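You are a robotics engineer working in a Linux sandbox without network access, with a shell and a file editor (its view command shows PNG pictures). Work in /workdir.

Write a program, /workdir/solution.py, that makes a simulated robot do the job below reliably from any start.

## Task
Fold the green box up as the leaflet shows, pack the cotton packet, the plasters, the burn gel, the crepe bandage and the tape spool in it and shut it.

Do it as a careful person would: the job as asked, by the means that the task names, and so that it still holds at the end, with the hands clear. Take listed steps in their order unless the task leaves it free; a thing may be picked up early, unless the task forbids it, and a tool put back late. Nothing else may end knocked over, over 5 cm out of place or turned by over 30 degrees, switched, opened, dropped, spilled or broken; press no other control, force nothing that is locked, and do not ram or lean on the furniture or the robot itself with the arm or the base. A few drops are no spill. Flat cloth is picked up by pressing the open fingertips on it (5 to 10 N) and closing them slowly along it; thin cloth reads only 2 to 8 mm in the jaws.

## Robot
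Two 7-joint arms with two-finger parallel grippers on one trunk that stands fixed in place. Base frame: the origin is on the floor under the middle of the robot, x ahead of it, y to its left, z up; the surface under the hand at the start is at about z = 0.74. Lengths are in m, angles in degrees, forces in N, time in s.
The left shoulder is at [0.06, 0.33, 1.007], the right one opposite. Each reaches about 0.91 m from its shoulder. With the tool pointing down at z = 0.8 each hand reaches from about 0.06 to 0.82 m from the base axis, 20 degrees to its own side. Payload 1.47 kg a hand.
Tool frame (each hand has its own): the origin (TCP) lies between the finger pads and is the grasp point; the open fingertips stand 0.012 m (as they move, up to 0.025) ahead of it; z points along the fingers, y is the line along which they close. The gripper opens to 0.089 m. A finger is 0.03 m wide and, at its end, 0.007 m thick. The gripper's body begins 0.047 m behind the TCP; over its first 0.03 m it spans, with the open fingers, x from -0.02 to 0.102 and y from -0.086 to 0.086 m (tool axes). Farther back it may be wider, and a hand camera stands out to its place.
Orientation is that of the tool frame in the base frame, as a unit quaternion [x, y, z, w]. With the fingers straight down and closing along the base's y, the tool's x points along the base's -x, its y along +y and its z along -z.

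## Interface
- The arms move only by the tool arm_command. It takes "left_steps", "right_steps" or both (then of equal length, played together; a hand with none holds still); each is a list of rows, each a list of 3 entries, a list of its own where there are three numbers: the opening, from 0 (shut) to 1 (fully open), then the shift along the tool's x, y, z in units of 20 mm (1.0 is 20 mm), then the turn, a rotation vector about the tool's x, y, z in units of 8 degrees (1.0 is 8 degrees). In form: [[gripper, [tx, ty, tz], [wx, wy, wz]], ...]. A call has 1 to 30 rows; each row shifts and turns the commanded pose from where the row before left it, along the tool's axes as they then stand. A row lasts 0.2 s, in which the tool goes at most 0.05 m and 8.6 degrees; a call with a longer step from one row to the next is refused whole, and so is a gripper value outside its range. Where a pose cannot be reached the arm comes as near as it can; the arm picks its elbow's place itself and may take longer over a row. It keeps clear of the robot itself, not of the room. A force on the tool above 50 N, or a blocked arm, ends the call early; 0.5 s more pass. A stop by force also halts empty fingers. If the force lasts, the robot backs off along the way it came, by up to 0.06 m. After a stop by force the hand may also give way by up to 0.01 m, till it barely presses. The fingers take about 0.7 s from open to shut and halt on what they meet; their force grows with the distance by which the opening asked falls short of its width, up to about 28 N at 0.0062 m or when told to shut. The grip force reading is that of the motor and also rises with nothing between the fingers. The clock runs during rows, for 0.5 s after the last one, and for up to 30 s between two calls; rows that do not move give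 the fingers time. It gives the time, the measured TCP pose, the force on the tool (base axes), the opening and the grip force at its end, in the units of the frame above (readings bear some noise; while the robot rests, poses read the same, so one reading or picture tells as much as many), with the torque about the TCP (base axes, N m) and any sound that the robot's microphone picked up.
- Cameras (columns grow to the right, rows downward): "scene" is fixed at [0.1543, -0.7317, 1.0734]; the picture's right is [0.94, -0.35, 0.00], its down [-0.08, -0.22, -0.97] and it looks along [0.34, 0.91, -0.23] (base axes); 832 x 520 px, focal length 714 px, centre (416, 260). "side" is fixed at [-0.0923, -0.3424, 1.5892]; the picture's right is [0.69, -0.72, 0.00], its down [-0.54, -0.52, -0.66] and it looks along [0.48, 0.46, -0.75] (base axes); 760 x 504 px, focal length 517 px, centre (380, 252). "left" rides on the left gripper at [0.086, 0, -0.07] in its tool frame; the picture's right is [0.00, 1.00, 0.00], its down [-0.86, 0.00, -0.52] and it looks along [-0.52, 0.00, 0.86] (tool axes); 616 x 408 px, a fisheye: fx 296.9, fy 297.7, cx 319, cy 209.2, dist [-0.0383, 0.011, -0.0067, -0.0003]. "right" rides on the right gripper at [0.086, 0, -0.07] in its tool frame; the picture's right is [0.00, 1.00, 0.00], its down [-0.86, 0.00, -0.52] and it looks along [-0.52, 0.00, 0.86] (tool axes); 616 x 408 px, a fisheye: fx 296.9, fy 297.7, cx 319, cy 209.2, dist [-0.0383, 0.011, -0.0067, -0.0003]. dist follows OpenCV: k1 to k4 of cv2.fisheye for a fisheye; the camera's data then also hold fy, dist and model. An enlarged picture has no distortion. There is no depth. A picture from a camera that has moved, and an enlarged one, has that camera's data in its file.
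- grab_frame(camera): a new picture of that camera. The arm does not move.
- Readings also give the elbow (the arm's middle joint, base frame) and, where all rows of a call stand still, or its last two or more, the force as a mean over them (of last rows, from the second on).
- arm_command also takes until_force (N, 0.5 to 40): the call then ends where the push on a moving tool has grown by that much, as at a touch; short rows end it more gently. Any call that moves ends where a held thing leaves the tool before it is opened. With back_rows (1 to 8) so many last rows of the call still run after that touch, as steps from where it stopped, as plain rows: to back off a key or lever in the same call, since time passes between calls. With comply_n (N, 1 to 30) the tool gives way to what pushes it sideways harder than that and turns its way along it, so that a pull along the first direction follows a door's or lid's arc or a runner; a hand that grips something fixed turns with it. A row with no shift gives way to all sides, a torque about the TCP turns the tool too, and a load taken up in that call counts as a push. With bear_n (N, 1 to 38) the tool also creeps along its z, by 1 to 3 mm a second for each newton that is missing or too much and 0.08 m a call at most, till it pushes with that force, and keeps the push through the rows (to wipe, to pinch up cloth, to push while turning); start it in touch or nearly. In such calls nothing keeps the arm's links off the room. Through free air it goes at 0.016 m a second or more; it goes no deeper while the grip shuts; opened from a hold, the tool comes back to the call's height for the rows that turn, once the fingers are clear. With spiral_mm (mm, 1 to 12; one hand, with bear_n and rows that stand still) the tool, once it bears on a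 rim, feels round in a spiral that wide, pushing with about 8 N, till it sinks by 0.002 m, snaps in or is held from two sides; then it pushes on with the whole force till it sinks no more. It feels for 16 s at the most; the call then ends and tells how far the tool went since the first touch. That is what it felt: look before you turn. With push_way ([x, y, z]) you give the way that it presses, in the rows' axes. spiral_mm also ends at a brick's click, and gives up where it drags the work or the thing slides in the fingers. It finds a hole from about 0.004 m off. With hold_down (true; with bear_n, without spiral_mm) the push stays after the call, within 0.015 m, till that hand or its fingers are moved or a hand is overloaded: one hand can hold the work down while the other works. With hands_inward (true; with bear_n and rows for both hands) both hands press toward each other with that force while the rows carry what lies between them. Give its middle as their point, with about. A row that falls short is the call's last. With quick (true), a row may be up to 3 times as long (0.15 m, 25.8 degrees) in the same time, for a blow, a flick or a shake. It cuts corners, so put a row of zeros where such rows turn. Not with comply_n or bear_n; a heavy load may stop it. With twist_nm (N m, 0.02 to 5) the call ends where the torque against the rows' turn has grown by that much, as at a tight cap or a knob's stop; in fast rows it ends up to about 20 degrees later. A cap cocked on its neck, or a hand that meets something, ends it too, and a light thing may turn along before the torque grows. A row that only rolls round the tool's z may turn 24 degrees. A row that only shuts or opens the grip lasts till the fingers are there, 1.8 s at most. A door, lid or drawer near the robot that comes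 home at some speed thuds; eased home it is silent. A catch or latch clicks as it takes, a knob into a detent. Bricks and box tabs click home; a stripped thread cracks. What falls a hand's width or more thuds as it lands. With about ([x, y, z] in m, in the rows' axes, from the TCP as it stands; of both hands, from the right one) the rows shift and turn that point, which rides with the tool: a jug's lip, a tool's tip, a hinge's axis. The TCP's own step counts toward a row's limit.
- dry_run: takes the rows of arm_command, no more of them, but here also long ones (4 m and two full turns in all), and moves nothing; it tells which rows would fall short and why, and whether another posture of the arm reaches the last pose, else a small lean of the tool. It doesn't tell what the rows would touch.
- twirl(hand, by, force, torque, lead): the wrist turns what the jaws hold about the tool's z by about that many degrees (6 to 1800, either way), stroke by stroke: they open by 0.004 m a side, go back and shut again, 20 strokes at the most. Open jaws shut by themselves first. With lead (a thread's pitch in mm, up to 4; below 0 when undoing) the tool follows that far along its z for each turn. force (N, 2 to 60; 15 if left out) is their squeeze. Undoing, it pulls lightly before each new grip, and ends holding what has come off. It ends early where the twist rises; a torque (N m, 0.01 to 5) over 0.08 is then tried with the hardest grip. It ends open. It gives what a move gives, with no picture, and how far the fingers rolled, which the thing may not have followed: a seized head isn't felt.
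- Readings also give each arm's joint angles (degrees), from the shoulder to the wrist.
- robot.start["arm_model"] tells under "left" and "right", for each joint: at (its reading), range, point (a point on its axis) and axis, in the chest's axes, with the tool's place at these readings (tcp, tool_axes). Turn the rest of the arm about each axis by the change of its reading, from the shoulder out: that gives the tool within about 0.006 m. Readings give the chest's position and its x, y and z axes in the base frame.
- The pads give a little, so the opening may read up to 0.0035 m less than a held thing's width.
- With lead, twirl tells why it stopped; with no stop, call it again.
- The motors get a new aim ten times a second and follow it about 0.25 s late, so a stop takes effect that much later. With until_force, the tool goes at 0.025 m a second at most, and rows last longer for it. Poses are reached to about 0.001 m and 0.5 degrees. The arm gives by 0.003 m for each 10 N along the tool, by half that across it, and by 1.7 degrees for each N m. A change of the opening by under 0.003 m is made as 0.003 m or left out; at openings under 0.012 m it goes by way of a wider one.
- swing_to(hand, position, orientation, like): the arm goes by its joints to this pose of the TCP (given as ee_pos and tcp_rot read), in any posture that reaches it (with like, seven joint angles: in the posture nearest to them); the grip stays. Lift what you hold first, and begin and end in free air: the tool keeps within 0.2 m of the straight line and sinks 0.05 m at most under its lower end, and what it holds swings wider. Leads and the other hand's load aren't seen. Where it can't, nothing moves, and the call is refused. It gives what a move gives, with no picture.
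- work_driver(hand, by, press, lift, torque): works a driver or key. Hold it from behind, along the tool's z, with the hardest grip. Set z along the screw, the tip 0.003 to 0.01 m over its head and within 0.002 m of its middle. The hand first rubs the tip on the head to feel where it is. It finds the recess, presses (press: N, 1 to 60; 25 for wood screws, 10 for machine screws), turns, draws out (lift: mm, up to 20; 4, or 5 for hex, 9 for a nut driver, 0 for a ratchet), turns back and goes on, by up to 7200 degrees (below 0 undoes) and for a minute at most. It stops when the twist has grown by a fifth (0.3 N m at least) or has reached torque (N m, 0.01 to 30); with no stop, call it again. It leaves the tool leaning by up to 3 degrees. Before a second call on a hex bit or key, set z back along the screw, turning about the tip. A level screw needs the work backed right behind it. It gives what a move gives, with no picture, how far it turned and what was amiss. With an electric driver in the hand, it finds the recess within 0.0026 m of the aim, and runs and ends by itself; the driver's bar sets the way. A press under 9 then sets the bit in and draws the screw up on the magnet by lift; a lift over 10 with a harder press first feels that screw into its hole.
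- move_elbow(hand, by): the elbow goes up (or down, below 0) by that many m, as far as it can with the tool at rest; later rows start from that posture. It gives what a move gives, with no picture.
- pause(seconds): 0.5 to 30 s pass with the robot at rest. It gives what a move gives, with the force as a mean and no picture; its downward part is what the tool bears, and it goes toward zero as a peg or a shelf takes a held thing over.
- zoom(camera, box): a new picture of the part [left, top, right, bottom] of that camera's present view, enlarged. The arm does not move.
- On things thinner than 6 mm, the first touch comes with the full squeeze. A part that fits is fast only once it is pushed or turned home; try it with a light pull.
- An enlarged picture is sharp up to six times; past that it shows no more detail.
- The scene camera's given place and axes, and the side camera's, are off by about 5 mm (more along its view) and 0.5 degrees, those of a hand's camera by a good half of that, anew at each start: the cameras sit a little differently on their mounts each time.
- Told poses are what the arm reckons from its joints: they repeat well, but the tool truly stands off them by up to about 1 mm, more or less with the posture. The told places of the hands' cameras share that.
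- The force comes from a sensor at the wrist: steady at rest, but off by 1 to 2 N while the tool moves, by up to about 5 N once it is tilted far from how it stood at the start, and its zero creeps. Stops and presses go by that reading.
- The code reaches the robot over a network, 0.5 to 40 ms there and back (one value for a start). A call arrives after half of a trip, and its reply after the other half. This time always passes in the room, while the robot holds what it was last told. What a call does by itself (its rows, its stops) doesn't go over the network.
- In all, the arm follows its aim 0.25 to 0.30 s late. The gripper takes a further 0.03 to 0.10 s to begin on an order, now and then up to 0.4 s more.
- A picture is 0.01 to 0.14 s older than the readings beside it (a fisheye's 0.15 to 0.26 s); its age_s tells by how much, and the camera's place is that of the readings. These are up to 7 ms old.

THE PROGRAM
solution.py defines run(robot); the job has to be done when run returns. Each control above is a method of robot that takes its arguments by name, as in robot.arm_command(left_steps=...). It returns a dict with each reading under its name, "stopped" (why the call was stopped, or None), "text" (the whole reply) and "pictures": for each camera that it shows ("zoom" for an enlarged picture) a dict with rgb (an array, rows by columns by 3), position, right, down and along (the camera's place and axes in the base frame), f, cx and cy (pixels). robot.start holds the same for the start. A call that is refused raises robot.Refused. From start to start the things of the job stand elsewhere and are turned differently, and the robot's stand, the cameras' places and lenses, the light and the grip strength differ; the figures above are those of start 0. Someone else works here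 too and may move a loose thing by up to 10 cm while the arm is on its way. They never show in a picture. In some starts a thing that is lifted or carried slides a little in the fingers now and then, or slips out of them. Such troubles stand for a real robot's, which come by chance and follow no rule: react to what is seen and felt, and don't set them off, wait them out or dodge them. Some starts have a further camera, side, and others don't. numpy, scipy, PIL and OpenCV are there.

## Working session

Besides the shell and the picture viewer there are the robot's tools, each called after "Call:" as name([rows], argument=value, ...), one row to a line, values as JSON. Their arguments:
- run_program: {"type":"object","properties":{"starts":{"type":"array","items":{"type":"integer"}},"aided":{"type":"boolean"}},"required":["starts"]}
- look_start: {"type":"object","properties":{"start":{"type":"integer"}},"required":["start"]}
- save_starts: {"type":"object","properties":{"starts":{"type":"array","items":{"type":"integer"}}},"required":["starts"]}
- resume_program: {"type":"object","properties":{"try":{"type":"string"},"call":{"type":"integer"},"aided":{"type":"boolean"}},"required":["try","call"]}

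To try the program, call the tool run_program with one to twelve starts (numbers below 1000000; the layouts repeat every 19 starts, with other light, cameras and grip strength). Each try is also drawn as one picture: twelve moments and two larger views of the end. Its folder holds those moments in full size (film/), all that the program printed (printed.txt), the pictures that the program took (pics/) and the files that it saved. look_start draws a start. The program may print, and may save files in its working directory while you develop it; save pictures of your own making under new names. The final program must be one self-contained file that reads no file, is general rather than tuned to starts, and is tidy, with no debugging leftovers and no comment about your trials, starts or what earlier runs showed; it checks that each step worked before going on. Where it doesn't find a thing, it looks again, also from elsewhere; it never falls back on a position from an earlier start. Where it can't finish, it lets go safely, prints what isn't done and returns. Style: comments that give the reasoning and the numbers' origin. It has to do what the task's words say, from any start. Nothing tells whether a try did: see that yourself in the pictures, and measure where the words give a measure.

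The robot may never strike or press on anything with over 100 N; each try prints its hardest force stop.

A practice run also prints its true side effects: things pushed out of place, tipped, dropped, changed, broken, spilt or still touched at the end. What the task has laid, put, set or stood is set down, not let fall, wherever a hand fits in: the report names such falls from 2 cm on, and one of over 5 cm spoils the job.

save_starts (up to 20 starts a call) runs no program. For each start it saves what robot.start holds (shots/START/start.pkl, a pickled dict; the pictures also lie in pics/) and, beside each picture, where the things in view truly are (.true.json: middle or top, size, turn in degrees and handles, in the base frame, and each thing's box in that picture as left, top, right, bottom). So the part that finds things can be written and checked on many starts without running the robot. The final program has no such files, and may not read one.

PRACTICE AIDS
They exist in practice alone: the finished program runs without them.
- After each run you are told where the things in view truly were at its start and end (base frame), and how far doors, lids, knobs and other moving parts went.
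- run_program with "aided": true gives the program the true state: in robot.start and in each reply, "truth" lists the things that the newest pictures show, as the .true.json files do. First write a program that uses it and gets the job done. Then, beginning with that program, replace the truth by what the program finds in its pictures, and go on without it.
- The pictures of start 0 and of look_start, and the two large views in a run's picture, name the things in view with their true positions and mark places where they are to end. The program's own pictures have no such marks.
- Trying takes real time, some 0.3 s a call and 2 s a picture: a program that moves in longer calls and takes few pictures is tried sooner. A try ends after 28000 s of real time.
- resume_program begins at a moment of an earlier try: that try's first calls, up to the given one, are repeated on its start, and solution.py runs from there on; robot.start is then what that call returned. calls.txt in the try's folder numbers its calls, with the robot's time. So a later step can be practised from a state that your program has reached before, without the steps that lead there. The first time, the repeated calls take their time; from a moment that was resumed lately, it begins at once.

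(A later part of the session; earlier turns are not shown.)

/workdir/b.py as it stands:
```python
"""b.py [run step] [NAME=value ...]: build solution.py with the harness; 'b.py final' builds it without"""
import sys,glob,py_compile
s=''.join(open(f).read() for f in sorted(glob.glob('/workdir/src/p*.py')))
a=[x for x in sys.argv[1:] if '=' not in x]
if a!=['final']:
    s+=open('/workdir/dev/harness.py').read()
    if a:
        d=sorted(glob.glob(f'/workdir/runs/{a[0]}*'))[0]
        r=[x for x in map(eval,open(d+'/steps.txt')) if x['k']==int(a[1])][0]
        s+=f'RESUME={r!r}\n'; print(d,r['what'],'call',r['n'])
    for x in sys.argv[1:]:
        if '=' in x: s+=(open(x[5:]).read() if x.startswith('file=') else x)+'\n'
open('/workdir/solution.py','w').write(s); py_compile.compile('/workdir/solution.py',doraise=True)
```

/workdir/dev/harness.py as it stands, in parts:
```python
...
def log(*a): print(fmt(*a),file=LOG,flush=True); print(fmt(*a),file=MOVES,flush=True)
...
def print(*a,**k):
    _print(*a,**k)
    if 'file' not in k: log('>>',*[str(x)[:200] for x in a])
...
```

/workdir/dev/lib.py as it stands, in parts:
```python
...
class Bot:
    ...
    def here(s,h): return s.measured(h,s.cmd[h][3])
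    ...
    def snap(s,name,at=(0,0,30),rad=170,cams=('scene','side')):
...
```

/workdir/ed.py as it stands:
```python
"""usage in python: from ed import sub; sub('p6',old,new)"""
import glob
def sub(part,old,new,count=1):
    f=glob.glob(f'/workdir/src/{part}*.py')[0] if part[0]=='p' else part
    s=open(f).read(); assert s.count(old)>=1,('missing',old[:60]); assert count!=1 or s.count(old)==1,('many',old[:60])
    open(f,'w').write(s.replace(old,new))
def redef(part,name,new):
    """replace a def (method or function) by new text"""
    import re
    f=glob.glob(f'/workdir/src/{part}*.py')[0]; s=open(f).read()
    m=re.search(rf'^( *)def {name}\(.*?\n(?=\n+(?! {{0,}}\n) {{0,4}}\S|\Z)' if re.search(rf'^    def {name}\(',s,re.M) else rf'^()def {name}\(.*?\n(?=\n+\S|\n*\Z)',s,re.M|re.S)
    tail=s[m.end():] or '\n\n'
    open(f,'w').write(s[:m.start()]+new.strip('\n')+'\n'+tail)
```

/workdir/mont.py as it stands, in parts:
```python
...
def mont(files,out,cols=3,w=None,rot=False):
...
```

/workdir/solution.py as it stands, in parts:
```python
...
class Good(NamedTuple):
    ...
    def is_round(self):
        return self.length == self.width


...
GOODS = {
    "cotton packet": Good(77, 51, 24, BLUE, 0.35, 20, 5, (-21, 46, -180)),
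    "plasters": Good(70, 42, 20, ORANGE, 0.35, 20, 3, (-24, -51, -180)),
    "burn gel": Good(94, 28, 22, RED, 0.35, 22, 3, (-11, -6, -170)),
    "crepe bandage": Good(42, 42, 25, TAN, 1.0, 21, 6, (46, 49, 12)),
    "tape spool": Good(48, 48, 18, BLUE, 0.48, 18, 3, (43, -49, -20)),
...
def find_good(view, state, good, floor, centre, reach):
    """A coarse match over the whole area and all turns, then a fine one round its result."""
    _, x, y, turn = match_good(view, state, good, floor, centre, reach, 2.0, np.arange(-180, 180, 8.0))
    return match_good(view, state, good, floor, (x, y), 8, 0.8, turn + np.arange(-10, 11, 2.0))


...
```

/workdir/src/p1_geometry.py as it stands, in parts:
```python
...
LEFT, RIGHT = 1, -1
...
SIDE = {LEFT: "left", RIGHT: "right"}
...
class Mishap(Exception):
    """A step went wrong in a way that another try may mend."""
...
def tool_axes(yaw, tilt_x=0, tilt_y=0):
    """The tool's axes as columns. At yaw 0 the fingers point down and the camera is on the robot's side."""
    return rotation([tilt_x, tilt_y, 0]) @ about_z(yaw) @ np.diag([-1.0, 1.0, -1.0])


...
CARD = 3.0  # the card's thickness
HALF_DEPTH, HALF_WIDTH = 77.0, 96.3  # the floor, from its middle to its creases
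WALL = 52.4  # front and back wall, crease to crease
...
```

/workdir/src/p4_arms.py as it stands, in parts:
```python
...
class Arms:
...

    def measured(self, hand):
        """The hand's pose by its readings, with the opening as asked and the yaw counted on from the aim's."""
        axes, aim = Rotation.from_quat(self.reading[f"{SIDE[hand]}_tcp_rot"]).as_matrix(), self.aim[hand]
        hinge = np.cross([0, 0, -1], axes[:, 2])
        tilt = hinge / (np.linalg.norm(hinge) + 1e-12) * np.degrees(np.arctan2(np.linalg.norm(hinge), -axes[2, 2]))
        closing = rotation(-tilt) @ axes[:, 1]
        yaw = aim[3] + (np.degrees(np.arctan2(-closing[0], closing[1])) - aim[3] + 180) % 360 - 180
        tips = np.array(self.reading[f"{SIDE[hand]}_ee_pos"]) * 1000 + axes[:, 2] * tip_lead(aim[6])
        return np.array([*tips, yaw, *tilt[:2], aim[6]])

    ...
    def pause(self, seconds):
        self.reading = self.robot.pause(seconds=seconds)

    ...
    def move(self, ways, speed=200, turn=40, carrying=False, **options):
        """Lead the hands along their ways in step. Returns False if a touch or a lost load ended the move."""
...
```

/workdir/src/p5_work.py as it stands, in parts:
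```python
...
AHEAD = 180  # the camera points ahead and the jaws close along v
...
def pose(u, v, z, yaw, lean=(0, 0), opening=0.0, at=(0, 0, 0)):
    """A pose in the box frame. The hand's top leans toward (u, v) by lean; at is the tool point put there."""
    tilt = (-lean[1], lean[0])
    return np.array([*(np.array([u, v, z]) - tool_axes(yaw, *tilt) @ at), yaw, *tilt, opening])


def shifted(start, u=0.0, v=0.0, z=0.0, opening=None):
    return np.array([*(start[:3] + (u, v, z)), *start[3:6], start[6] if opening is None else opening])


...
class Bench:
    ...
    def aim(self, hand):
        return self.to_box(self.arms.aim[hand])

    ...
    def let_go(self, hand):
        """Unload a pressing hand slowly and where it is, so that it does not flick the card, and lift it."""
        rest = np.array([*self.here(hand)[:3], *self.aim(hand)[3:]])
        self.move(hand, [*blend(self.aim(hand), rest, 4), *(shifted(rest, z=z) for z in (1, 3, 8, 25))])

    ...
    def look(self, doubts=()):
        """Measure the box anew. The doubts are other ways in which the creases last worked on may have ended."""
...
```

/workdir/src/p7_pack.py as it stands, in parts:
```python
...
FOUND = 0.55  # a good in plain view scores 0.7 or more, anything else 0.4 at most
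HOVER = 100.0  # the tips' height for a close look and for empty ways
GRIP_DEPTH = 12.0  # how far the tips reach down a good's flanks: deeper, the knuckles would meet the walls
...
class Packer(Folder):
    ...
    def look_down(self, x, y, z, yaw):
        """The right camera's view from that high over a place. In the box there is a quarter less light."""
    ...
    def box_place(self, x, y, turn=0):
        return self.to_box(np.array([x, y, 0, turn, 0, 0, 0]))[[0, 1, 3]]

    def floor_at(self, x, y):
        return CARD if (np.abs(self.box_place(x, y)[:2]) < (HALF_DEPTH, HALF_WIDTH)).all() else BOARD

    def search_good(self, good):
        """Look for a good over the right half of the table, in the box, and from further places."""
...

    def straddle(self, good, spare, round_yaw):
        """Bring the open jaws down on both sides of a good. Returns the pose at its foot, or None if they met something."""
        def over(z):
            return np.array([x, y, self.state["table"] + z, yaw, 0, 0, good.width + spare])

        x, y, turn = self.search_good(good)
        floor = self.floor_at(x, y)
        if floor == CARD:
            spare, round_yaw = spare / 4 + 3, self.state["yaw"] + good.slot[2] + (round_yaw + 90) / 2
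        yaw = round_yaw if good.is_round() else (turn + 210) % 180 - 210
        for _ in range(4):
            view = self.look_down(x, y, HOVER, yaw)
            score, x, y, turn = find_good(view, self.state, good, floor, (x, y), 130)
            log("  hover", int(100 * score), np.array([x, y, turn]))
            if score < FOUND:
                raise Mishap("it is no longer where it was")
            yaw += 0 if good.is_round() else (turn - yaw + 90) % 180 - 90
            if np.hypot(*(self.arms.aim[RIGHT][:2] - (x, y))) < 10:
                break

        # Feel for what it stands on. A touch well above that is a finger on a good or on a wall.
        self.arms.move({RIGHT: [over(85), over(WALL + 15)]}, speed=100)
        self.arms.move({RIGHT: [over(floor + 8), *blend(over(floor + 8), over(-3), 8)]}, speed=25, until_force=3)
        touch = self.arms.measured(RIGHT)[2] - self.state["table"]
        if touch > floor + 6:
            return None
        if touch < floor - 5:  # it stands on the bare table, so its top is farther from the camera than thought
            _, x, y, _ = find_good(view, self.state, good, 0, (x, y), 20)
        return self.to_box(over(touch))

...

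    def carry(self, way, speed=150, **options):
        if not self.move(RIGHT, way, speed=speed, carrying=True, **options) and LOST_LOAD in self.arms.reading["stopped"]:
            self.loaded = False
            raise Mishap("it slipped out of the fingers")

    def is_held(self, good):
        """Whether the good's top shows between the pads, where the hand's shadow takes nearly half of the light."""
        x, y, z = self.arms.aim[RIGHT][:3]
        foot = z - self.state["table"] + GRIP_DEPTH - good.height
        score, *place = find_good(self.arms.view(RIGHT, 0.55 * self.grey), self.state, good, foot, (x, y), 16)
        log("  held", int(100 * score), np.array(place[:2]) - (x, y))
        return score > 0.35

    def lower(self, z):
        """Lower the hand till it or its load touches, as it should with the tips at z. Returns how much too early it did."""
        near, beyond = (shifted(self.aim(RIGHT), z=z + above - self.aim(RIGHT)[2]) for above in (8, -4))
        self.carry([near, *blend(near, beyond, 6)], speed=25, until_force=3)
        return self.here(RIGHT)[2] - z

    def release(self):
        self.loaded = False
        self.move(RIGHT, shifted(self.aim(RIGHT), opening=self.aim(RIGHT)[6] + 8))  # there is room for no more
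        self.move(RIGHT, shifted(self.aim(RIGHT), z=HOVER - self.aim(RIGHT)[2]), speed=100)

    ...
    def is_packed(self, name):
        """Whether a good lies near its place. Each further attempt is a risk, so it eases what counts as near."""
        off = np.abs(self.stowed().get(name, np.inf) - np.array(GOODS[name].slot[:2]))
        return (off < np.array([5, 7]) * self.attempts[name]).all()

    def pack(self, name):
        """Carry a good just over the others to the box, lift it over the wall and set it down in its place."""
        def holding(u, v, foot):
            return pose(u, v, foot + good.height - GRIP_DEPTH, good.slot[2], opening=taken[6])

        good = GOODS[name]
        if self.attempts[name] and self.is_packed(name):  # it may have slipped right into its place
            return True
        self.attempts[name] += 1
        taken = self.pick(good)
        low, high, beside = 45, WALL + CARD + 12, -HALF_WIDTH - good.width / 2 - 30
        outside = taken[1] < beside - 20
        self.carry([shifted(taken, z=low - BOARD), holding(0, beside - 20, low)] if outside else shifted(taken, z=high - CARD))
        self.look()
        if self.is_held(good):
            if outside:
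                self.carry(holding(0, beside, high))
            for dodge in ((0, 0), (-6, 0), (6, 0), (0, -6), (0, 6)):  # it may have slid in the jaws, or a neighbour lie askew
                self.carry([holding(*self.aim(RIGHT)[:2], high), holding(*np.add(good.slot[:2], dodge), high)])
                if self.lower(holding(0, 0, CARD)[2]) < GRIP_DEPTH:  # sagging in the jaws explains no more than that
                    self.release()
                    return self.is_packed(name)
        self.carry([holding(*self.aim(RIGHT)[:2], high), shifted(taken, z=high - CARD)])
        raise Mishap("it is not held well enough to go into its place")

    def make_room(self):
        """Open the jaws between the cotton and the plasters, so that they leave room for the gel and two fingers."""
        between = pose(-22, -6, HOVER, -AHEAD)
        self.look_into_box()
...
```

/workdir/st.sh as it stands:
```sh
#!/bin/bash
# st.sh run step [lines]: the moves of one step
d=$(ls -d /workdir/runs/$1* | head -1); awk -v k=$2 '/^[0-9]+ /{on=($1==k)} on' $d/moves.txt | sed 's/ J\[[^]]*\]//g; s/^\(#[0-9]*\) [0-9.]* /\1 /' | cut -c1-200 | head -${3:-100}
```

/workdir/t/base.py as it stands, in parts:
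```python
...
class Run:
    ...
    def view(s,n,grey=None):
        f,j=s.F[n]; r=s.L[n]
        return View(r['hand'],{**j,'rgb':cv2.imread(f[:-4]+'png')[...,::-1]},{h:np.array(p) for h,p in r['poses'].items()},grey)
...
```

Call:
run_program(starts=[18,29,30,16,12,3], aided=true)

```text
start 18: the program ran to its end; ended at 53 s after 40 calls; force stops 0; side effects: none; picture: runs/099_start18/film.png
truly, at the start (base frame, m): green box middle [0.443, 0.185, 0.741], turned -101.0 degrees; cotton packet middle [0.452, -0.088, 0.761], turned -78.0 degrees; green box inside top [0.444, 0.184, 0.743], turned -101.0 degrees; plasters middle [0.378, -0.184, 0.759], turned -92.0 degrees; burn gel middle [0.266, -0.145, 0.76], turned -82.0 degrees; crepe bandage middle [0.46, -0.184, 0.761], turned -86.0 degrees; tape spool middle [0.355, -0.088, 0.758], turned -86.0 degrees; green box right side middle [0.42, 0.064, 0.741], turned to 0.0 degrees (shut 90.0, open 0.0); green box back wall middle [0.544, 0.165, 0.741], turned to -0.0 degrees (shut 90.0, open 0.0); green box right back ear middle [0.52, 0.045, 0.741], turned to 0.0 degrees (shut 90.0, open 0.0); green box front wall middle [0.341, 0.204, 0.741], turned to -0.0 degrees (shut 90.0, open 0.0); green box right front ear middle [0.319, 0.083, 0.741], turned to -0.0 degrees (shut 90.0, open 0.0); green box wall top middle [0.312, 0.21, 0.741], turned to -0.0 degrees (shut 90.0, open 0.0); green box left side middle [0.466, 0.306, 0.741], turned to 0.0 degrees (shut 90.0, open 0.0); green box inner wall middle [0.283, 0.215, 0.741], turned to -0.0 degrees (shut 90.0, open 0.0); green box lid middle [0.64, 0.147, 0.741], turned to 0.0 degrees (shut 90.0, open 0.0)
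truly, at the end (base frame, m): green box middle [0.443, 0.185, 0.741], turned -101.0 degrees; cotton packet middle [0.452, -0.088, 0.761], turned -78.0 degrees; green box inside top [0.444, 0.184, 0.743], turned -101.0 degrees; plasters middle [0.378, -0.184, 0.759], turned -92.0 degrees; burn gel middle [0.266, -0.145, 0.76], turned -82.0 degrees; crepe bandage middle [0.46, -0.184, 0.761], turned -86.0 degrees; tape spool middle [0.355, -0.088, 0.758], turned -86.0 degrees; goods board middle [0.364, -0.137, 0.744], turned -86.0 degrees; green box right side middle [0.42, 0.064, 0.741], turned to 0.0 degrees (shut 90.0, open 0.0); green box right front ear middle [0.319, 0.083, 0.741], turned to -0.0 degrees (shut 90.0, open 0.0); green box left side middle [0.466, 0.306, 0.741], turned to 0.0 degrees (shut 90.0, open 0.0); green box left back ear middle [0.566, 0.286, 0.741], turned to 0.0 degrees (shut 90.0, open 0.0); green box right back ear middle [0.52, 0.045, 0.741], turned to 0.0 degrees (shut 90.0, open 0.0); green box left front ear middle [0.365, 0.325, 0.741], turned to -0.0 degrees (shut 90.0, open 0.0); box leaflet middle [0.686, 0.551, 0.873], turned -98.0 degrees; green box left lid wing middle [0.665, 0.257, 0.741], turned to 0.0 degrees (shut 90.0, open 0.0)
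truly, parts that move: green box right side turns from 90 (shut) to 0 (open) degrees: 0 at the start, 0 to 0 on the way, 0 at the end; green box back wall turns from 90 (shut) to 0 (open) degrees: -0 at the start, -0 to -0 on the way, -0 at the end; green box right back ear turns from 90 (shut) to 0 (open) degrees: 0 at the start, 0 to 0 on the way, 0 at the end; green box front wall turns from 90 (shut) to 0 (open) degrees: -0 at the start, -0 to -0 on the way, -0 at the end; green box right front ear turns from 90 (shut) to 0 (open) degrees: -0 at the start, -0 to -0 on the way, -0 at the end; green box wall top turns from 90 (shut) to 0 (open) degrees: -0 at the start, -0 to -0 on the way, -0 at the end; green box left side turns from 90 (shut) to 0 (open) degrees: 0 at the start, 0 to 0 on the way, 0 at the end; green box inner wall turns from 90 (shut) to 0 (open) degrees: -0 at the start, -0 to -0 on the way, -0 at the end
The box is folded, packed and shut.

start 29: the program ran to its end; ended at 50 s after 40 calls; force stops 0; side effects: none; picture: runs/099_start29/film.png
truly, at the start (base frame, m): green box middle [0.422, 0.195, 0.741], turned -94.0 degrees; cotton packet middle [0.523, -0.044, 0.761], turned -83.0 degrees; green box inside top [0.423, 0.195, 0.743], turned -94.0 degrees; plasters middle [0.441, -0.133, 0.759], turned -97.0 degrees; burn gel middle [0.333, -0.084, 0.76], turned -87.0 degrees; crepe bandage middle [0.522, -0.14, 0.761], turned -91.0 degrees; tape spool middle [0.427, -0.035, 0.758], turned -91.0 degrees; green box front wall middle [0.319, 0.203, 0.741], turned to -0.0 degrees (shut 90.0, open 0.0); green box left side middle [0.431, 0.318, 0.741], turned to 0.0 degrees (shut 90.0, open 0.0); green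 box back wall middle [0.525, 0.188, 0.741], turned to -0.0 degrees (shut 90.0, open 0.0); green box wall top middle [0.289, 0.205, 0.741], turned to -0.0 degrees (shut 90.0, open 0.0); goods board middle [0.431, -0.085, 0.744], turned -91.0 degrees; green box left front ear middle [0.328, 0.326, 0.741], turned to -0.0 degrees (shut 90.0, open 0.0); green box right side middle [0.413, 0.073, 0.741], turned to 0.0 degrees (shut 90.0, open 0.0); green box inner wall middle [0.26, 0.207, 0.741], turned to -0.0 degrees (shut 90.0, open 0.0); green box left back ear middle [0.533, 0.311, 0.741], turned to 0.0 degrees (shut 90.0, open 0.0)
truly, at the end (base frame, m): green box middle [0.422, 0.195, 0.741], turned -94.0 degrees; cotton packet middle [0.523, -0.044, 0.761], turned -83.0 degrees; green box inside top [0.423, 0.195, 0.743], turned -94.0 degrees; plasters middle [0.441, -0.133, 0.759], turned -97.0 degrees; burn gel middle [0.333, -0.084, 0.76], turned -87.0 degrees; crepe bandage middle [0.522, -0.14, 0.761], turned -91.0 degrees; tape spool middle [0.427, -0.035, 0.758], turned -91.0 degrees; goods board middle [0.431, -0.085, 0.744], turned -91.0 degrees; green box right side middle [0.413, 0.073, 0.741], turned to 0.0 degrees (shut 90.0, open 0.0); green box right back ear middle [0.515, 0.065, 0.741], turned to 0.0 degrees (shut 90.0, open 0.0); green box right front ear middle [0.311, 0.08, 0.741], turned to -0.0 degrees (shut 90.0, open 0.0); green box left side middle [0.431, 0.318, 0.741], turned to 0.0 degrees (shut 90.0, open 0.0); green box left front ear middle [0.328, 0.326, 0.741], turned to -0.0 degrees (shut 90.0, open 0.0); green box left back ear middle [0.533, 0.311, 0.741], turned to 0.0 degrees (shut 90.0, open 0.0); green box right lid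 wing middle [0.618, 0.069, 0.741], turned to 0.0 degrees (shut 90.0, open 0.0); green box back wall middle [0.525, 0.188, 0.741], turned to -0.0 degrees (shut 90.0, open 0.0)
truly, parts that move: green box front wall turns from 90 (shut) to 0 (open) degrees: -0 at the start, -0 to -0 on the way, -0 at the end; green box left side turns from 90 (shut) to 0 (open) degrees: 0 at the start, 0 to 0 on the way, 0 at the end; green box back wall turns from 90 (shut) to 0 (open) degrees: -0 at the start, -0 to -0 on the way, -0 at the end; green box wall top turns from 90 (shut) to 0 (open) degrees: -0 at the start, -0 to -0 on the way, -0 at the end; green box left front ear turns from 90 (shut) to 0 (open) degrees: -0 at the start, -0 to -0 on the way, -0 at the end; green box right side turns from 90 (shut) to 0 (open) degrees: 0 at the start, 0 to 0 on the way, 0 at the end; green box inner wall turns from 90 (shut) to 0 (open) degrees: -0 at the start, -0 to -0 on the way, -0 at the end; green box left back ear turns from 90 (shut) to 0 (open) degrees: 0 at the start, 0 to 0 on the way, 0 at the end
The box is folded, packed and shut.

start 30: the program ran to its end; ended at 52 s after 40 calls; force stops 0; side effects: none; picture: runs/099_start30/film.png
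truly, at the start (base frame, m): green box middle [0.443, 0.16, 0.741], turned -105.0 degrees; cotton packet middle [0.522, -0.071, 0.761], turned -76.0 degrees; green box inside top [0.444, 0.16, 0.743], turned -105.0 degrees; plasters middle [0.449, -0.169, 0.759], turned -90.0 degrees; burn gel middle [0.337, -0.131, 0.76], turned -80.0 degrees; crepe bandage middle [0.531, -0.167, 0.761], turned -84.0 degrees; tape spool middle [0.425, -0.073, 0.758], turned -84.0 degrees; goods board middle [0.434, -0.122, 0.744], turned -84.0 degrees; green box back wall middle [0.542, 0.133, 0.741], turned to -0.0 degrees (shut 90.0, open 0.0); green box right side middle [0.41, 0.041, 0.741], turned to 0.0 degrees (shut 90.0, open 0.0); green box front wall middle [0.343, 0.188, 0.741], turned to -0.0 degrees (shut 90.0, open 0.0); green box right back ear middle [0.509, 0.014, 0.741], turned to 0.0 degrees (shut 90.0, open 0.0); green box wall top middle [0.314, 0.196, 0.741], turned to -0.0 degrees (shut 90.0, open 0.0); green box left side middle [0.476, 0.279, 0.741], turned to 0.0 degrees (shut 90.0, open 0.0); green box right front ear middle [0.311, 0.069, 0.741], turned to -0.0 degrees (shut 90.0, open 0.0); green box inner wall middle [0.286, 0.203, 0.741], turned to -0.0 degrees (shut 90.0, open 0.0)
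truly, at the end (base frame, m): green box middle [0.443, 0.16, 0.741], turned -105.0 degrees; cotton packet middle [0.522, -0.071, 0.761], turned -76.0 degrees; green box inside top [0.444, 0.16, 0.743], turned -105.0 degrees; plasters middle [0.449, -0.169, 0.759], turned -90.0 degrees; burn gel middle [0.337, -0.131, 0.76], turned -80.0 degrees; crepe bandage middle [0.531, -0.167, 0.761], turned -84.0 degrees; tape spool middle [0.425, -0.073, 0.758], turned -84.0 degrees; goods board middle [0.434, -0.122, 0.744], turned -84.0 degrees; green box right side middle [0.41, 0.041, 0.741], turned to 0.0 degrees (shut 90.0, open 0.0); green box right back ear middle [0.509, 0.014, 0.741], turned to 0.0 degrees (shut 90.0, open 0.0); green box right front ear middle [0.311, 0.069, 0.741], turned to -0.0 degrees (shut 90.0, open 0.0); green box left side middle [0.476, 0.279, 0.741], turned to 0.0 degrees (shut 90.0, open 0.0); green box right lid wing middle [0.61, -0.002, 0.741], turned to 0.0 degrees (shut 90.0, open 0.0); green box left front ear middle [0.377, 0.306, 0.741], turned to -0.0 degrees (shut 90.0, open 0.0); green box left back ear middle [0.574, 0.251, 0.741], turned to 0.0 degrees (shut 90.0, open 0.0); green box back wall middle [0.542, 0.133, 0.741], turned to -0.0 degrees (shut 90.0, open 0.0)
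truly, parts that move: green box back wall turns from 90 (shut) to 0 (open) degrees: -0 at the start, -0 to -0 on the way, -0 at the end; green box right side turns from 90 (shut) to 0 (open) degrees: 0 at the start, 0 to 0 on the way, 0 at the end; green box front wall turns from 90 (shut) to 0 (open) degrees: -0 at the start, -0 to -0 on the way, -0 at the end; green box right back ear turns from 90 (shut) to 0 (open) degrees: 0 at the start, 0 to 0 on the way, 0 at the end; green box wall top turns from 90 (shut) to 0 (open) degrees: -0 at the start, -0 to -0 on the way, -0 at the end; green box left side turns from 90 (shut) to 0 (open) degrees: 0 at the start, 0 to 0 on the way, 0 at the end; green box right front ear turns from 90 (shut) to 0 (open) degrees: -0 at the start, -0 to -0 on the way, -0 at the end; green box inner wall turns from 90 (shut) to 0 (open) degrees: -0 at the start, -0 to -0 on the way, -0 at the end
The box is folded, packed and shut.

start 16: the program ran to its end; ended at 55 s after 40 calls; force stops 0; side effects: none; picture: runs/099_start16/film.png
truly, at the start (base frame, m): green box middle [0.388, 0.188, 0.741], turned -118.0 degrees; cotton packet middle [0.485, -0.068, 0.761], turned -78.0 degrees; green box inside top [0.39, 0.187, 0.743], turned -118.0 degrees; plasters middle [0.409, -0.163, 0.759], turned -92.0 degrees; burn gel middle [0.298, -0.122, 0.76], turned -82.0 degrees; crepe bandage middle [0.491, -0.164, 0.761], turned -86.0 degrees; tape spool middle [0.387, -0.067, 0.758], turned -86.0 degrees; goods board middle [0.396, -0.116, 0.744], turned -86.0 degrees; green box back wall middle [0.479, 0.139, 0.741], turned to -0.0 degrees (shut 90.0, open 0.0); green box right back ear middle [0.421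, 0.031, 0.741], turned to 0.0 degrees (shut 90.0, open 0.0); green box right side middle [0.33, 0.079, 0.741], turned to 0.0 degrees (shut 90.0, open 0.0); green box lid middle [0.566, 0.093, 0.741], turned to -0.0 degrees (shut 90.0, open 0.0); green box left back ear middle [0.536, 0.248, 0.741], turned to 0.0 degrees (shut 90.0, open 0.0); green box left side middle [0.446, 0.297, 0.741], turned to -0.0 degrees (shut 90.0, open 0.0); green box right lid wing middle [0.516, -0.007, 0.741], turned to -0.0 degrees (shut 90.0, open 0.0); green box front wall middle [0.297, 0.236, 0.741], turned to -0.0 degrees (shut 90.0, open 0.0)
truly, at the end (base frame, m): green box middle [0.388, 0.188, 0.741], turned -118.0 degrees; cotton packet middle [0.485, -0.068, 0.761], turned -78.0 degrees; green box inside top [0.39, 0.187, 0.743], turned -118.0 degrees; plasters middle [0.409, -0.163, 0.759], turned -92.0 degrees; burn gel middle [0.298, -0.122, 0.76], turned -82.0 degrees; crepe bandage middle [0.491, -0.164, 0.761], turned -86.0 degrees; tape spool middle [0.387, -0.067, 0.758], turned -86.0 degrees; goods board middle [0.396, -0.116, 0.744], turned -86.0 degrees; green box right back ear middle [0.421, 0.031, 0.741], turned to 0.0 degrees (shut 90.0, open 0.0); green box right lid wing middle [0.516, -0.007, 0.741], turned to -0.0 degrees (shut 90.0, open 0.0); green box right side middle [0.33, 0.079, 0.741], turned to 0.0 degrees (shut 90.0, open 0.0); green box left side middle [0.446, 0.297, 0.741], turned to -0.0 degrees (shut 90.0, open 0.0); green box left back ear middle [0.536, 0.248, 0.741], turned to 0.0 degrees (shut 90.0, open 0.0); green box left front ear middle [0.355, 0.345, 0.741], turned to -0.0 degrees (shut 90.0, open 0.0); green box back wall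 middle [0.479, 0.139, 0.741], turned to -0.0 degrees (shut 90.0, open 0.0); green box lid middle [0.566, 0.093, 0.741], turned to -0.0 degrees (shut 90.0, open 0.0)
truly, parts that move: green box back wall turns from 90 (shut) to 0 (open) degrees: -0 at the start, -0 to -0 on the way, -0 at the end; green box right back ear turns from 90 (shut) to 0 (open) degrees: 0 at the start, 0 to 0 on the way, 0 at the end; green box right side turns from 90 (shut) to 0 (open) degrees: 0 at the start, 0 to 0 on the way, 0 at the end; green box lid turns from 90 (shut) to 0 (open) degrees: -0 at the start, -0 to -0 on the way, -0 at the end; green box left back ear turns from 90 (shut) to 0 (open) degrees: 0 at the start, 0 to 0 on the way, 0 at the end; green box left side turns from 90 (shut) to 0 (open) degrees: -0 at the start, -0 to -0 on the way, -0 at the end; green box right lid wing turns from 90 (shut) to 0 (open) degrees: -0 at the start, -0 to -0 on the way, -0 at the end; green box front wall turns from 90 (shut) to 0 (open) degrees: -0 at the start, -0 to -0 on the way, -0 at the end
The box is folded, packed and shut.

start 12: the program ran to its end; ended at 50 s after 40 calls; force stops 0; side effects: none; picture: runs/099_start12/film.png
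truly, at the start (base frame, m): green box middle [0.416, 0.166, 0.741], turned -76.0 degrees; cotton packet middle [0.456, -0.068, 0.761], turned -76.0 degrees; green box inside top [0.417, 0.167, 0.743], turned -76.0 degrees; plasters middle [0.384, -0.165, 0.759], turned -90.0 degrees; burn gel middle [0.271, -0.128, 0.76], turned -80.0 degrees; crepe bandage middle [0.466, -0.163, 0.761], turned -84.0 degrees; tape spool middle [0.359, -0.069, 0.758], turned -84.0 degrees; green box right side middle [0.446, 0.047, 0.741], turned to 0.0 degrees (shut 90.0, open 0.0); green box back wall middle [0.516, 0.192, 0.741], turned to -0.0 degrees (shut 90.0, open 0.0); green box right back ear middle [0.545, 0.072, 0.741], turned to 0.0 degrees (shut 90.0, open 0.0); green box front wall middle [0.315, 0.141, 0.741], turned to -0.0 degrees (shut 90.0, open 0.0); green box right front ear middle [0.346, 0.022, 0.741], turned to -0.0 degrees (shut 90.0, open 0.0); green box wall top middle [0.286, 0.134, 0.741], turned to -0.0 degrees (shut 90.0, open 0.0); green box left side middle [0.385, 0.286, 0.741], turned to 0.0 degrees (shut 90.0, open 0.0); green box inner wall middle [0.258, 0.126, 0.741], turned to -0.0 degrees (shut 90.0, open 0.0); green box lid middle [0.611, 0.216, 0.741], turned to 0.0 degrees (shut 90.0, open 0.0)
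truly, at the end (base frame, m): green box middle [0.416, 0.166, 0.741], turned -76.0 degrees; cotton packet middle [0.456, -0.068, 0.761], turned -76.0 degrees; green box inside top [0.417, 0.167, 0.743], turned -76.0 degrees; plasters middle [0.384, -0.165, 0.759], turned -90.0 degrees; burn gel middle [0.271, -0.128, 0.76], turned -80.0 degrees; crepe bandage middle [0.466, -0.163, 0.761], turned -84.0 degrees; tape spool middle [0.359, -0.069, 0.758], turned -84.0 degrees; goods board middle [0.369, -0.118, 0.744], turned -84.0 degrees; green box right front ear middle [0.346, 0.022, 0.741], turned to -0.0 degrees (shut 90.0, open 0.0); green box right side middle [0.446, 0.047, 0.741], turned to 0.0 degrees (shut 90.0, open 0.0); green box left side middle [0.385, 0.286, 0.741], turned to 0.0 degrees (shut 90.0, open 0.0); green box left back ear middle [0.485, 0.311, 0.741], turned to 0.0 degrees (shut 90.0, open 0.0); green box left front ear middle [0.286, 0.26, 0.741], turned to -0.0 degrees (shut 90.0, open 0.0); green box front wall middle [0.315, 0.141, 0.741], turned to -0.0 degrees (shut 90.0, open 0.0); green box wall top middle [0.286, 0.134, 0.741], turned to -0.0 degrees (shut 90.0, open 0.0); green box inner wall middle [0.258, 0.126, 0.741], turned to -0.0 degrees (shut 90.0, open 0.0)
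truly, parts that move: green box right side turns from 90 (shut) to 0 (open) degrees: 0 at the start, 0 to 0 on the way, 0 at the end; green box back wall turns from 90 (shut) to 0 (open) degrees: -0 at the start, -0 to -0 on the way, -0 at the end; green box right back ear turns from 90 (shut) to 0 (open) degrees: 0 at the start, 0 to 0 on the way, 0 at the end; green box front wall turns from 90 (shut) to 0 (open) degrees: -0 at the start, -0 to -0 on the way, -0 at the end; green box right front ear turns from 90 (shut) to 0 (open) degrees: -0 at the start, -0 to -0 on the way, -0 at the end; green box wall top turns from 90 (shut) to 0 (open) degrees: -0 at the start, -0 to -0 on the way, -0 at the end; green box left side turns from 90 (shut) to 0 (open) degrees: 0 at the start, 0 to 0 on the way, 0 at the end; green box inner wall turns from 90 (shut) to 0 (open) degrees: -0 at the start, -0 to -0 on the way, -0 at the end
The box is folded, packed and shut.

start 3: the program ran to its end; ended at 51 s after 40 calls; force stops 0; side effects: none; picture: runs/099_start3/film.png
truly, at the start (base frame, m): green box middle [0.381, 0.203, 0.741], turned -112.0 degrees; cotton packet middle [0.506, -0.071, 0.761], turned -82.0 degrees; green box inside top [0.383, 0.202, 0.743], turned -112.0 degrees; plasters middle [0.424, -0.162, 0.759], turned -96.0 degrees; burn gel middle [0.316, -0.115, 0.76], turned -86.0 degrees; crepe bandage middle [0.506, -0.167, 0.761], turned -90.0 degrees; tape spool middle [0.409, -0.064, 0.758], turned -90.0 degrees; goods board middle [0.414, -0.114, 0.744], turned -90.0 degrees; green box back wall middle [0.477, 0.165, 0.741], turned to -0.0 degrees (shut 90.0, open 0.0); green box left side middle [0.427,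 0.317, 0.741], turned to 0.0 degrees (shut 90.0, open 0.0); green box front wall middle [0.285, 0.241, 0.741], turned to -0.0 degrees (shut 90.0, open 0.0); green box left back ear middle [0.522, 0.279, 0.741], turned to 0.0 degrees (shut 90.0, open 0.0); green box right side middle [0.336, 0.088, 0.741], turned to 0.0 degrees (shut 90.0, open 0.0); green box wall top middle [0.258, 0.252, 0.741], turned to -0.0 degrees (shut 90.0, open 0.0); green box left front ear middle [0.331, 0.355, 0.741], turned to -0.0 degrees (shut 90.0, open 0.0); green box right lid wing middle [0.53, 0.023, 0.741], turned to 0.0 degrees (shut 90.0, open 0.0)
truly, at the end (base frame, m): green box middle [0.381, 0.203, 0.741], turned -112.0 degrees; cotton packet middle [0.506, -0.071, 0.761], turned -82.0 degrees; green box inside top [0.383, 0.202, 0.743], turned -112.0 degrees; plasters middle [0.424, -0.162, 0.759], turned -96.0 degrees; burn gel middle [0.316, -0.115, 0.76], turned -86.0 degrees; crepe bandage middle [0.506, -0.167, 0.761], turned -90.0 degrees; tape spool middle [0.409, -0.064, 0.758], turned -90.0 degrees; goods board middle [0.414, -0.114, 0.744], turned -90.0 degrees; green box right back ear middle [0.431, 0.051, 0.741], turned to 0.0 degrees (shut 90.0, open 0.0); green box right lid wing middle [0.53, 0.023, 0.741], turned to 0.0 degrees (shut 90.0, open 0.0); green box right side middle [0.336, 0.088, 0.741], turned to 0.0 degrees (shut 90.0, open 0.0); green box left side middle [0.427, 0.317, 0.741], turned to 0.0 degrees (shut 90.0, open 0.0); green box left back ear middle [0.522, 0.279, 0.741], turned to 0.0 degrees (shut 90.0, open 0.0); green box left front ear middle [0.331, 0.355, 0.741], turned to -0.0 degrees (shut 90.0, open 0.0); green box back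 wall middle [0.477, 0.165, 0.741], turned to -0.0 degrees (shut 90.0, open 0.0); green box lid middle [0.568, 0.129, 0.741], turned to 0.0 degrees (shut 90.0, open 0.0)
truly, parts that move: green box back wall turns from 90 (shut) to 0 (open) degrees: -0 at the start, -0 to -0 on the way, -0 at the end; green box left side turns from 90 (shut) to 0 (open) degrees: 0 at the start, 0 to 0 on the way, 0 at the end; green box front wall turns from 90 (shut) to 0 (open) degrees: -0 at the start, -0 to -0 on the way, -0 at the end; green box left back ear turns from 90 (shut) to 0 (open) degrees: 0 at the start, 0 to 0 on the way, 0 at the end; green box right side turns from 90 (shut) to 0 (open) degrees: 0 at the start, 0 to 0 on the way, 0 at the end; green box wall top turns from 90 (shut) to 0 (open) degrees: -0 at the start, -0 to -0 on the way, -0 at the end; green box left front ear turns from 90 (shut) to 0 (open) degrees: -0 at the start, -0 to -0 on the way, -0 at the end; green box right lid wing turns from 90 (shut) to 0 (open) degrees: 0 at the start, 0 to 0 on the way, 0 at the end
The box is folded, packed and shut.
```

```bash
cd /workdir && cat > t/g2.py <<'EOF'
exec(open('/workdir/t/base.py').read())
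fs=[]
for nm in ('099_start18','099_start30'):
    R=Run(nm); ns=[n for n,r in R.L.items() if r['k']==1]
    print(ns)
    fs+=[R.F[ns[i]][0][:-4]+'png' for i in (3,4,6)]
sys.path.insert(0,'/workdir'); from mont import mont; mont(fs,'/tmp/a.png',3,500)
EOF
python3 t/g2.py
```

```text
[18, 19, 22, 25, 28, 31, 34, 37, 40]
[18, 19, 22, 25, 28, 31, 34, 37, 40]
(1500, 662)
```

View /tmp/a.png

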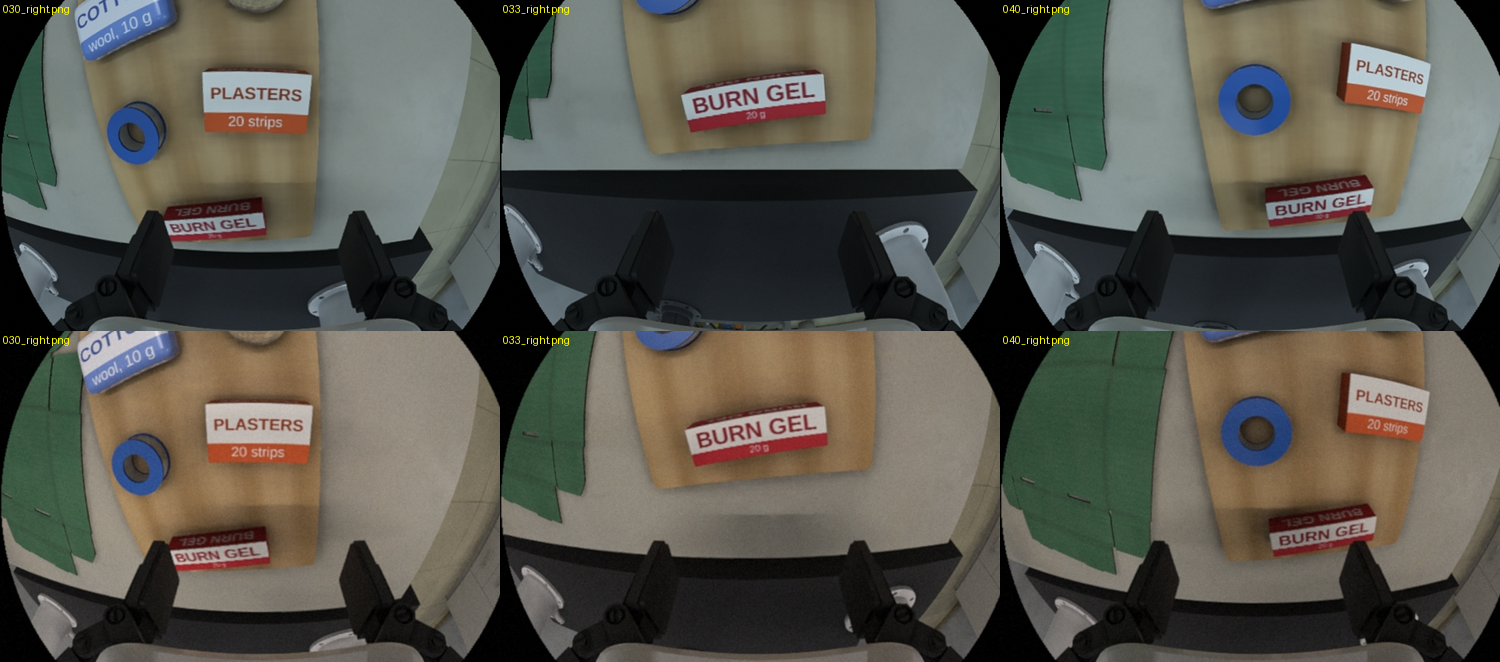

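```bash
cd /workdir && cat > t/g3.py <<'EOF'
exec(open('/workdir/t/base.py').read())
from collections import defaultdict
S=defaultdict(list); N=list(GOODS)
for nm in sorted(os.path.basename(d) for d in glob.glob('/workdir/runs/099*')):
    R=Run(nm); ns=[n for n,r in R.L.items() if r['k']==1]; g=R.view(ns[0]).grey
    for n,name,kind in [(ns[1],x,'far') for x in N]+list(zip(ns[2:7],N,['A']*5))+[(ns[7],N[3],'B'),(ns[8],N[4],'B')]:
        r=R.L[n]; v=R.view(n,g); c=np.array(r['truth'][name]['centre'])*1000; G=GOODS[name]
        for df in ((0,) if kind!='A' else (0,-9,9,-22)):
            sc,x,y,a=find_good(v,r['state'],G,9+df,c[:2]+3,40)
            S[name[:6],kind,df].append([sc*100,x-c[0],y-c[1]])
for k in sorted(S): a=np.array(S[k]); print(*k,len(a),f'{a[:,0].min():.0f}-{a[:,0].max():.0f}',a[:,1:].mean(0),a[:,1:].std(0),np.abs(a[:,1:]).max(0))
EOF
python3 t/g3.py
```

```text
burn g A -22 6 88-93 [-6.3 -7.1] [0.7 0.4] [7.2 7.6]
burn g A -9 6 92-96 [-2.9 -0.3] [0.5 0.6] [3.7 0.9]
burn g A 0 6 95-98 [ 0.  -0.3] [0.6 0.4] [1.  0.8]
burn g A 9 6 84-89 [ 2.8 -0.3] [0.5 0.5] [3.4 1.1]
burn g far 0 6 75-94 [-0.5  0.3] [0.6 0.5] [1.4 1.1]
cotton A -22 6 89-93 [-8.8  0.6] [0.8 3.9] [9.6 5.2]
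cotton A -9 6 90-95 [-3.5 -0.5] [0.6 0.4] [4.7 1.3]
cotton A 0 6 89-92 [-0.6 -0.6] [0.7 0.4] [2.  1.2]
cotton A 9 6 80-83 [ 2.1 -0.5] [0.7 0.3] [2.8 0.9]
cotton far 0 6 89-102 [-0.2 -0.1] [0.5 0.3] [1.1 0.7]
crepe  A -22 6 61-64 [0.7 0. ] [0.4 0.5] [1.2 0.6]
crepe  A -9 6 69-74 [-3.2 -0.1] [1.3 0.5] [5.3 0.7]
crepe  A 0 6 84-90 [ 0.4 -0.1] [0.4 0.5] [1.  0.6]
crepe  A 9 6 91-94 [ 3.2 -0.1] [0.5 0.5] [3.8 0.8]
crepe  B 0 6 71-75 [0.9 3.1] [0.3 3.2] [1.4 7.8]
crepe  far 0 6 74-89 [0.2 0.3] [0.8 0.7] [1.4 1. ]
plaste A -22 6 88-92 [-8.4 -3.5] [0.3 4. ] [8.8 5.9]
plaste A -9 6 95-98 [-3.7 -0.4] [0.4 0.4] [4.3 1. ]
plaste A 0 6 100-104 [-0.5 -0.3] [0.4 0.5] [1. 1.]
plaste A 9 6 91-95 [ 2.4 -0.2] [0.3 0.5] [2.9 0.9]
plaste far 0 6 81-110 [-1.1 -0.2] [0.4 0.6] [1.8 1.2]
tape s A -22 6 58-60 [-7.1  0.1] [0.7 0.7] [8.  1.1]
tape s A -9 6 80-82 [-2.5  0. ] [0.7 0.5] [3.4 0.7]
tape s A 0 6 93-96 [ 0.  -0.1] [0.7 0.4] [1.  0.6]
tape s A 9 6 84-86 [ 2.6 -0.2] [0.8 0.4] [3.8 0.8]
tape s B 0 6 60-97 [0.5 0.4] [0.7 0.5] [1.4 1. ]
tape s far 0 6 76-95 [-0.3  0.6] [0.7 0.4] [1.4 1.4]
```

```bash
cd /workdir && for k in 19 20 22 23 24; do for r in 12 16 17 18 26 29 30; do ./st.sh 093_start$r $k | grep -B4 "held" | grep -o "g[0-9.]*/[0-9.]*" | tail -1 | tr '\n' ' '; done; echo; done; for k in 19 20 22 23 24; do for r in 12 16 17 18 26 29 30; do ./st.sh 093_start$r $k | grep -A12 "held" | grep "row" | head -1 | grep -o "R \[[^]]*\]" | tr '\n' ' '; done; echo; done
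```

```text
g47.7/4.6 g47.2/3.4 g47.2/3.5 g47.6/4.1 g47.6/5.0 g47.5/5.5 g47.2/4.0 
g41.6/5.9 g41.6/6.5 g41.8/6.2 g41.6/5.7 g41.6/5.7 g41.4/6.1 g41.8/5.7 
g27.5/6.3 g27.7/6.5 g27.7/7.1 g28.0/7.1 g27.6/6.2 g27.7/7.7 g27.7/7.7 
g37.2/2.1 g37.0/3.1 g37.1/3.3 g37.1/3.0 g37.2/3.3 g36.9/3.2 g37.1/3.8 
g47.7/18.3 g45.2/0.0 g47.5/18.2 g47.6/17.7 g47.6/17.8 g47.5/18.4 g47.5/18.3 
R [-21,46.2,13.7] R [-21.2,46.5,14.3] R [-20.8,45.9,14] R [-19.9,47.3,13.4] R [-20.5,46.7,16.6] 
R [-24.6,-51,10] R [-24,-50.7,10.1] R [-23.3,-51.7,10.7] R [-22.4,-51.5,9.5] R [-23.8,-51.3,10.1] R [-25.3,-51.5,10.4] R [-24.6,-51.2,10.2] 
R [-9.9,-6.7,12.5] R [-11,-6.6,15.3] R [-10.7,-6.3,12.9] R [-10.8,-6.9,12.7] R [-10.7,-6,12] R [-11,-5.5,12.1] R [-10.3,-5.8,12.5] 
R [45,49,15.4] R [46,50.3,16] R [45.3,50.2,15.8] R [46.9,48.8,17] R [45.5,49.2,15.1] R [45.7,49.2,16] R [45.5,49.4,15.6] 
R [43.3,-48.9,7.2] R [0.3,-150.1,74.1] R [43.3,-48.3,8.3] R [42.6,-48.7,7.6] R [43.7,-48.7,6.6] R [-0.7,-170.1,51.3] R [42.8,-49.2,7] 
```

```bash
cd /workdir && cp -r src /workdir/dev/src_bak_099 && cat > /tmp/e.py <<'EOF'
import re
from ed import *
f='/workdir/src/p7_pack.py'; s=open(f).read()
a=s.index('    def straddle('); b=s.index('    def carry(')
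s=s[:a]+'''    def touch_top(self, good, round_yaw):
        """Find a good and feel how high its top is, since it may lie on anything. Returns the hand's pose on that top."""
        x, y, _ = self.search_good(good)
        floor = self.floor_at(x, y)
        for _ in range(4):
            seen = x, y
            view = self.look_down(x - 55, y, HOVER, -AHEAD)  # the camera is nearly over it then, and the hand's shadow off it
            score, x, y, turn = find_good(view, self.state, good, floor, seen, 130)
            log("  hover", int(100 * score), np.array([x, y, turn]))
            if score < FOUND:
                raise Mishap("it is no longer where it was")
            if np.hypot(x - seen[0], y - seen[1]) < 20:
                break

        u, v, turn = self.box_place(x, y, turn)
        yaw = (good.slot[2] if floor == CARD else -90) + round_yaw if good.is_round() else (turn + 285) % 180 - 285
        self.move(RIGHT, [pose(u, v, z, yaw, opening=good.width - 24) for z in (HOVER, WALL + 15)], speed=120)
        if self.move(RIGHT, pose(u, v, good.height - 5, yaw, opening=good.width - 24), speed=10, until_force=2):
            raise Mishap("it is no longer where it was")
        top = self.here(RIGHT)[2]
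        _, x, y, _ = find_good(view, self.state, good, top - good.height, (x, y), 20)
        log("  top", top - good.height, np.array([x, y]))
        return pose(*self.box_place(x, y)[:2], top, yaw, opening=good.width - 24)

    def draw_clear(self, top):
        """Draw a good by its top away from what one finger has come down on. The wrist's torque tells which one."""
        light = self.arms.torque(RIGHT)
        self.move(RIGHT, shifted(self.here(RIGHT), z=-2))
        axes = tool_axes(*self.arms.aim[RIGHT][3:6])
        log("  torque", (self.arms.torque(RIGHT) - light) @ axes * 100)
        away = np.sign((self.arms.torque(RIGHT) - light) @ axes[:, 0]) * tool_axes(top[3])[:2, 1]
        above = shifted(top, z=8)
        self.move(RIGHT, [shifted(above, opening=self.aim(RIGHT)[6]), above, above, above], speed=60)
        self.move(RIGHT, [shifted(top, z=-2), shifted(top, *24 * away, -2)], speed=20, carrying=True)
        self.let_go(RIGHT)

    def pick(self, good):
        """Take a good across its width, a round one from another side if need be. Returns the pose in which it was taken."""
        for round_yaw in (0, -45, 0, -90):
            top = self.touch_top(good, round_yaw)
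            wide = shifted(top, z=8, opening=good.width + 14)
            self.move(RIGHT, [shifted(top, z=8), wide, wide, wide], speed=60)
            self.move(RIGHT, shifted(wide, z=-8 - GRIP_DEPTH), speed=12, until_force=3)
            if self.here(RIGHT)[2] > top[2] - GRIP_DEPTH / 2:
                self.draw_clear(top)
                continue
            openings = np.linspace(wide[6], good.width - good.give, 4)[[1, 2, 3, 3, 3, 3]]
            self.move(RIGHT, [shifted(self.aim(RIGHT), opening=opening) for opening in openings])
            if self.arms.reading["right_grasp_force"] < 1.2:  # empty jaws at rest read under 1 N, the softest good 2 N
                raise Mishap("the jaws have closed on nothing")
            self.loaded = True
            return self.aim(RIGHT)
        raise Mishap("the fingers find no room beside it")

'''+s[b:]
open(f,'w').write(s)
sub('p4','''    def measured(self, hand):''','''    def torque(self, hand):
        return np.array(self.reading[f"{SIDE[hand]}_wrist_torque"])

    def measured(self, hand):''')
sub('p7','return score > 0.35','return score > 0.4')
sub('p7','np.array([5, 7]) * self.attempts[name]','8 * self.attempts[name]')
redef('p7','pack','''
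    def pack(self, name):
        """Carry a good just over the others to the box, lift it over the wall abreast of its place and set it down."""
        def holding(u, v, foot, yaw=GOODS[name].slot[2]):
            return pose(u, v, foot + good.height - GRIP_DEPTH, yaw, opening=taken[6])

        good = GOODS[name]
        if self.attempts[name] and self.is_packed(name):  # it may have slipped right into its place
            return True
        self.attempts[name] += 1
        taken = self.pick(good)
        low, high, beside = 45, WALL + CARD + 12, -HALF_WIDTH - good.width / 2 - 30
        outside = taken[1] < beside - 20
        self.carry(holding(*taken[:2], low if outside else high, taken[3]))
        if outside:
            self.carry(holding(good.slot[0], beside - 20, low))
        self.look()
        if self.is_held(good):
            if outside:
                self.carry(holding(good.slot[0], beside, high))
            for dodge in ((0, 0), (-6, 0), (6, 0), (0, -6), (0, 6)):  # it may have slid in the jaws, or a neighbour lie askew
                self.carry([holding(*self.aim(RIGHT)[:2], high), holding(*np.add(good.slot[:2], dodge), high)])
                if self.lower(holding(0, 0, CARD)[2]) < GRIP_DEPTH:  # sagging in the jaws explains no more than that
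                    self.release()
                    return self.is_packed(name)
        self.carry([holding(*self.aim(RIGHT)[:2], high), holding(*taken[:2], high, taken[3])])
        raise Mishap("it is not held well enough to go into its place")
''')
EOF
python3 - < /tmp/e.py; cat > x/drop.py <<'EOF'
# DROPS: name -> list of (where, du, dv); where: 'box' or another good's name. One entry is used up per attempt.
_held=Packer.is_held
def held(s,good):
    ok=_held(s,good); name=[n for n,g in GOODS.items() if g.slot==good.slot][0]
    if ok and DROPS.get(name):
        w,du,dv=DROPS[name].pop(0); T=s.arms.robot.T
        p=np.array([du,dv])+(s.box_place(*np.array(T[w]['centre'][:2])*1000)[:2] if w!='box' else 0)
        foot=67 if p[1]>-150 else 45; a=s.aim(RIGHT); z=foot+good.height-GRIP_DEPTH
        s.carry([np.r_[a[:2],max(z,a[2]),a[3:]],np.r_[p,z,a[3:]]])
        s.move(RIGHT,[shifted(s.aim(RIGHT),opening=a[6]+16)]*3); s.loaded=False
        s.arms.pause(1); s.arms.view(RIGHT,s.grey); s.snap('drop',('side',) if 'side' in s.arms.robot.start['pictures'] or SIDECAM else ('scene',),170); t=T[name]
        log('  DROP',name,w,p,'->',s.box_place(*np.array(t['centre'][:2])*1000)[:2],'z',t['centre'][2]*1000-740,'tilt',t.get('tilt'),'yaw',t.get('yaw'),'age',s.arms.robot.n-s.arms.robot.seen[name])
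        raise Mishap('test drop')
    return ok
Packer.is_held=held; SIDECAM=True
EOF
python3 b.py 093_start17 19 STOP_AFTER=25 "SNAP=(25,)"
```

```text
/workdir/runs/093_start17 packing the cotton packet call 353
```

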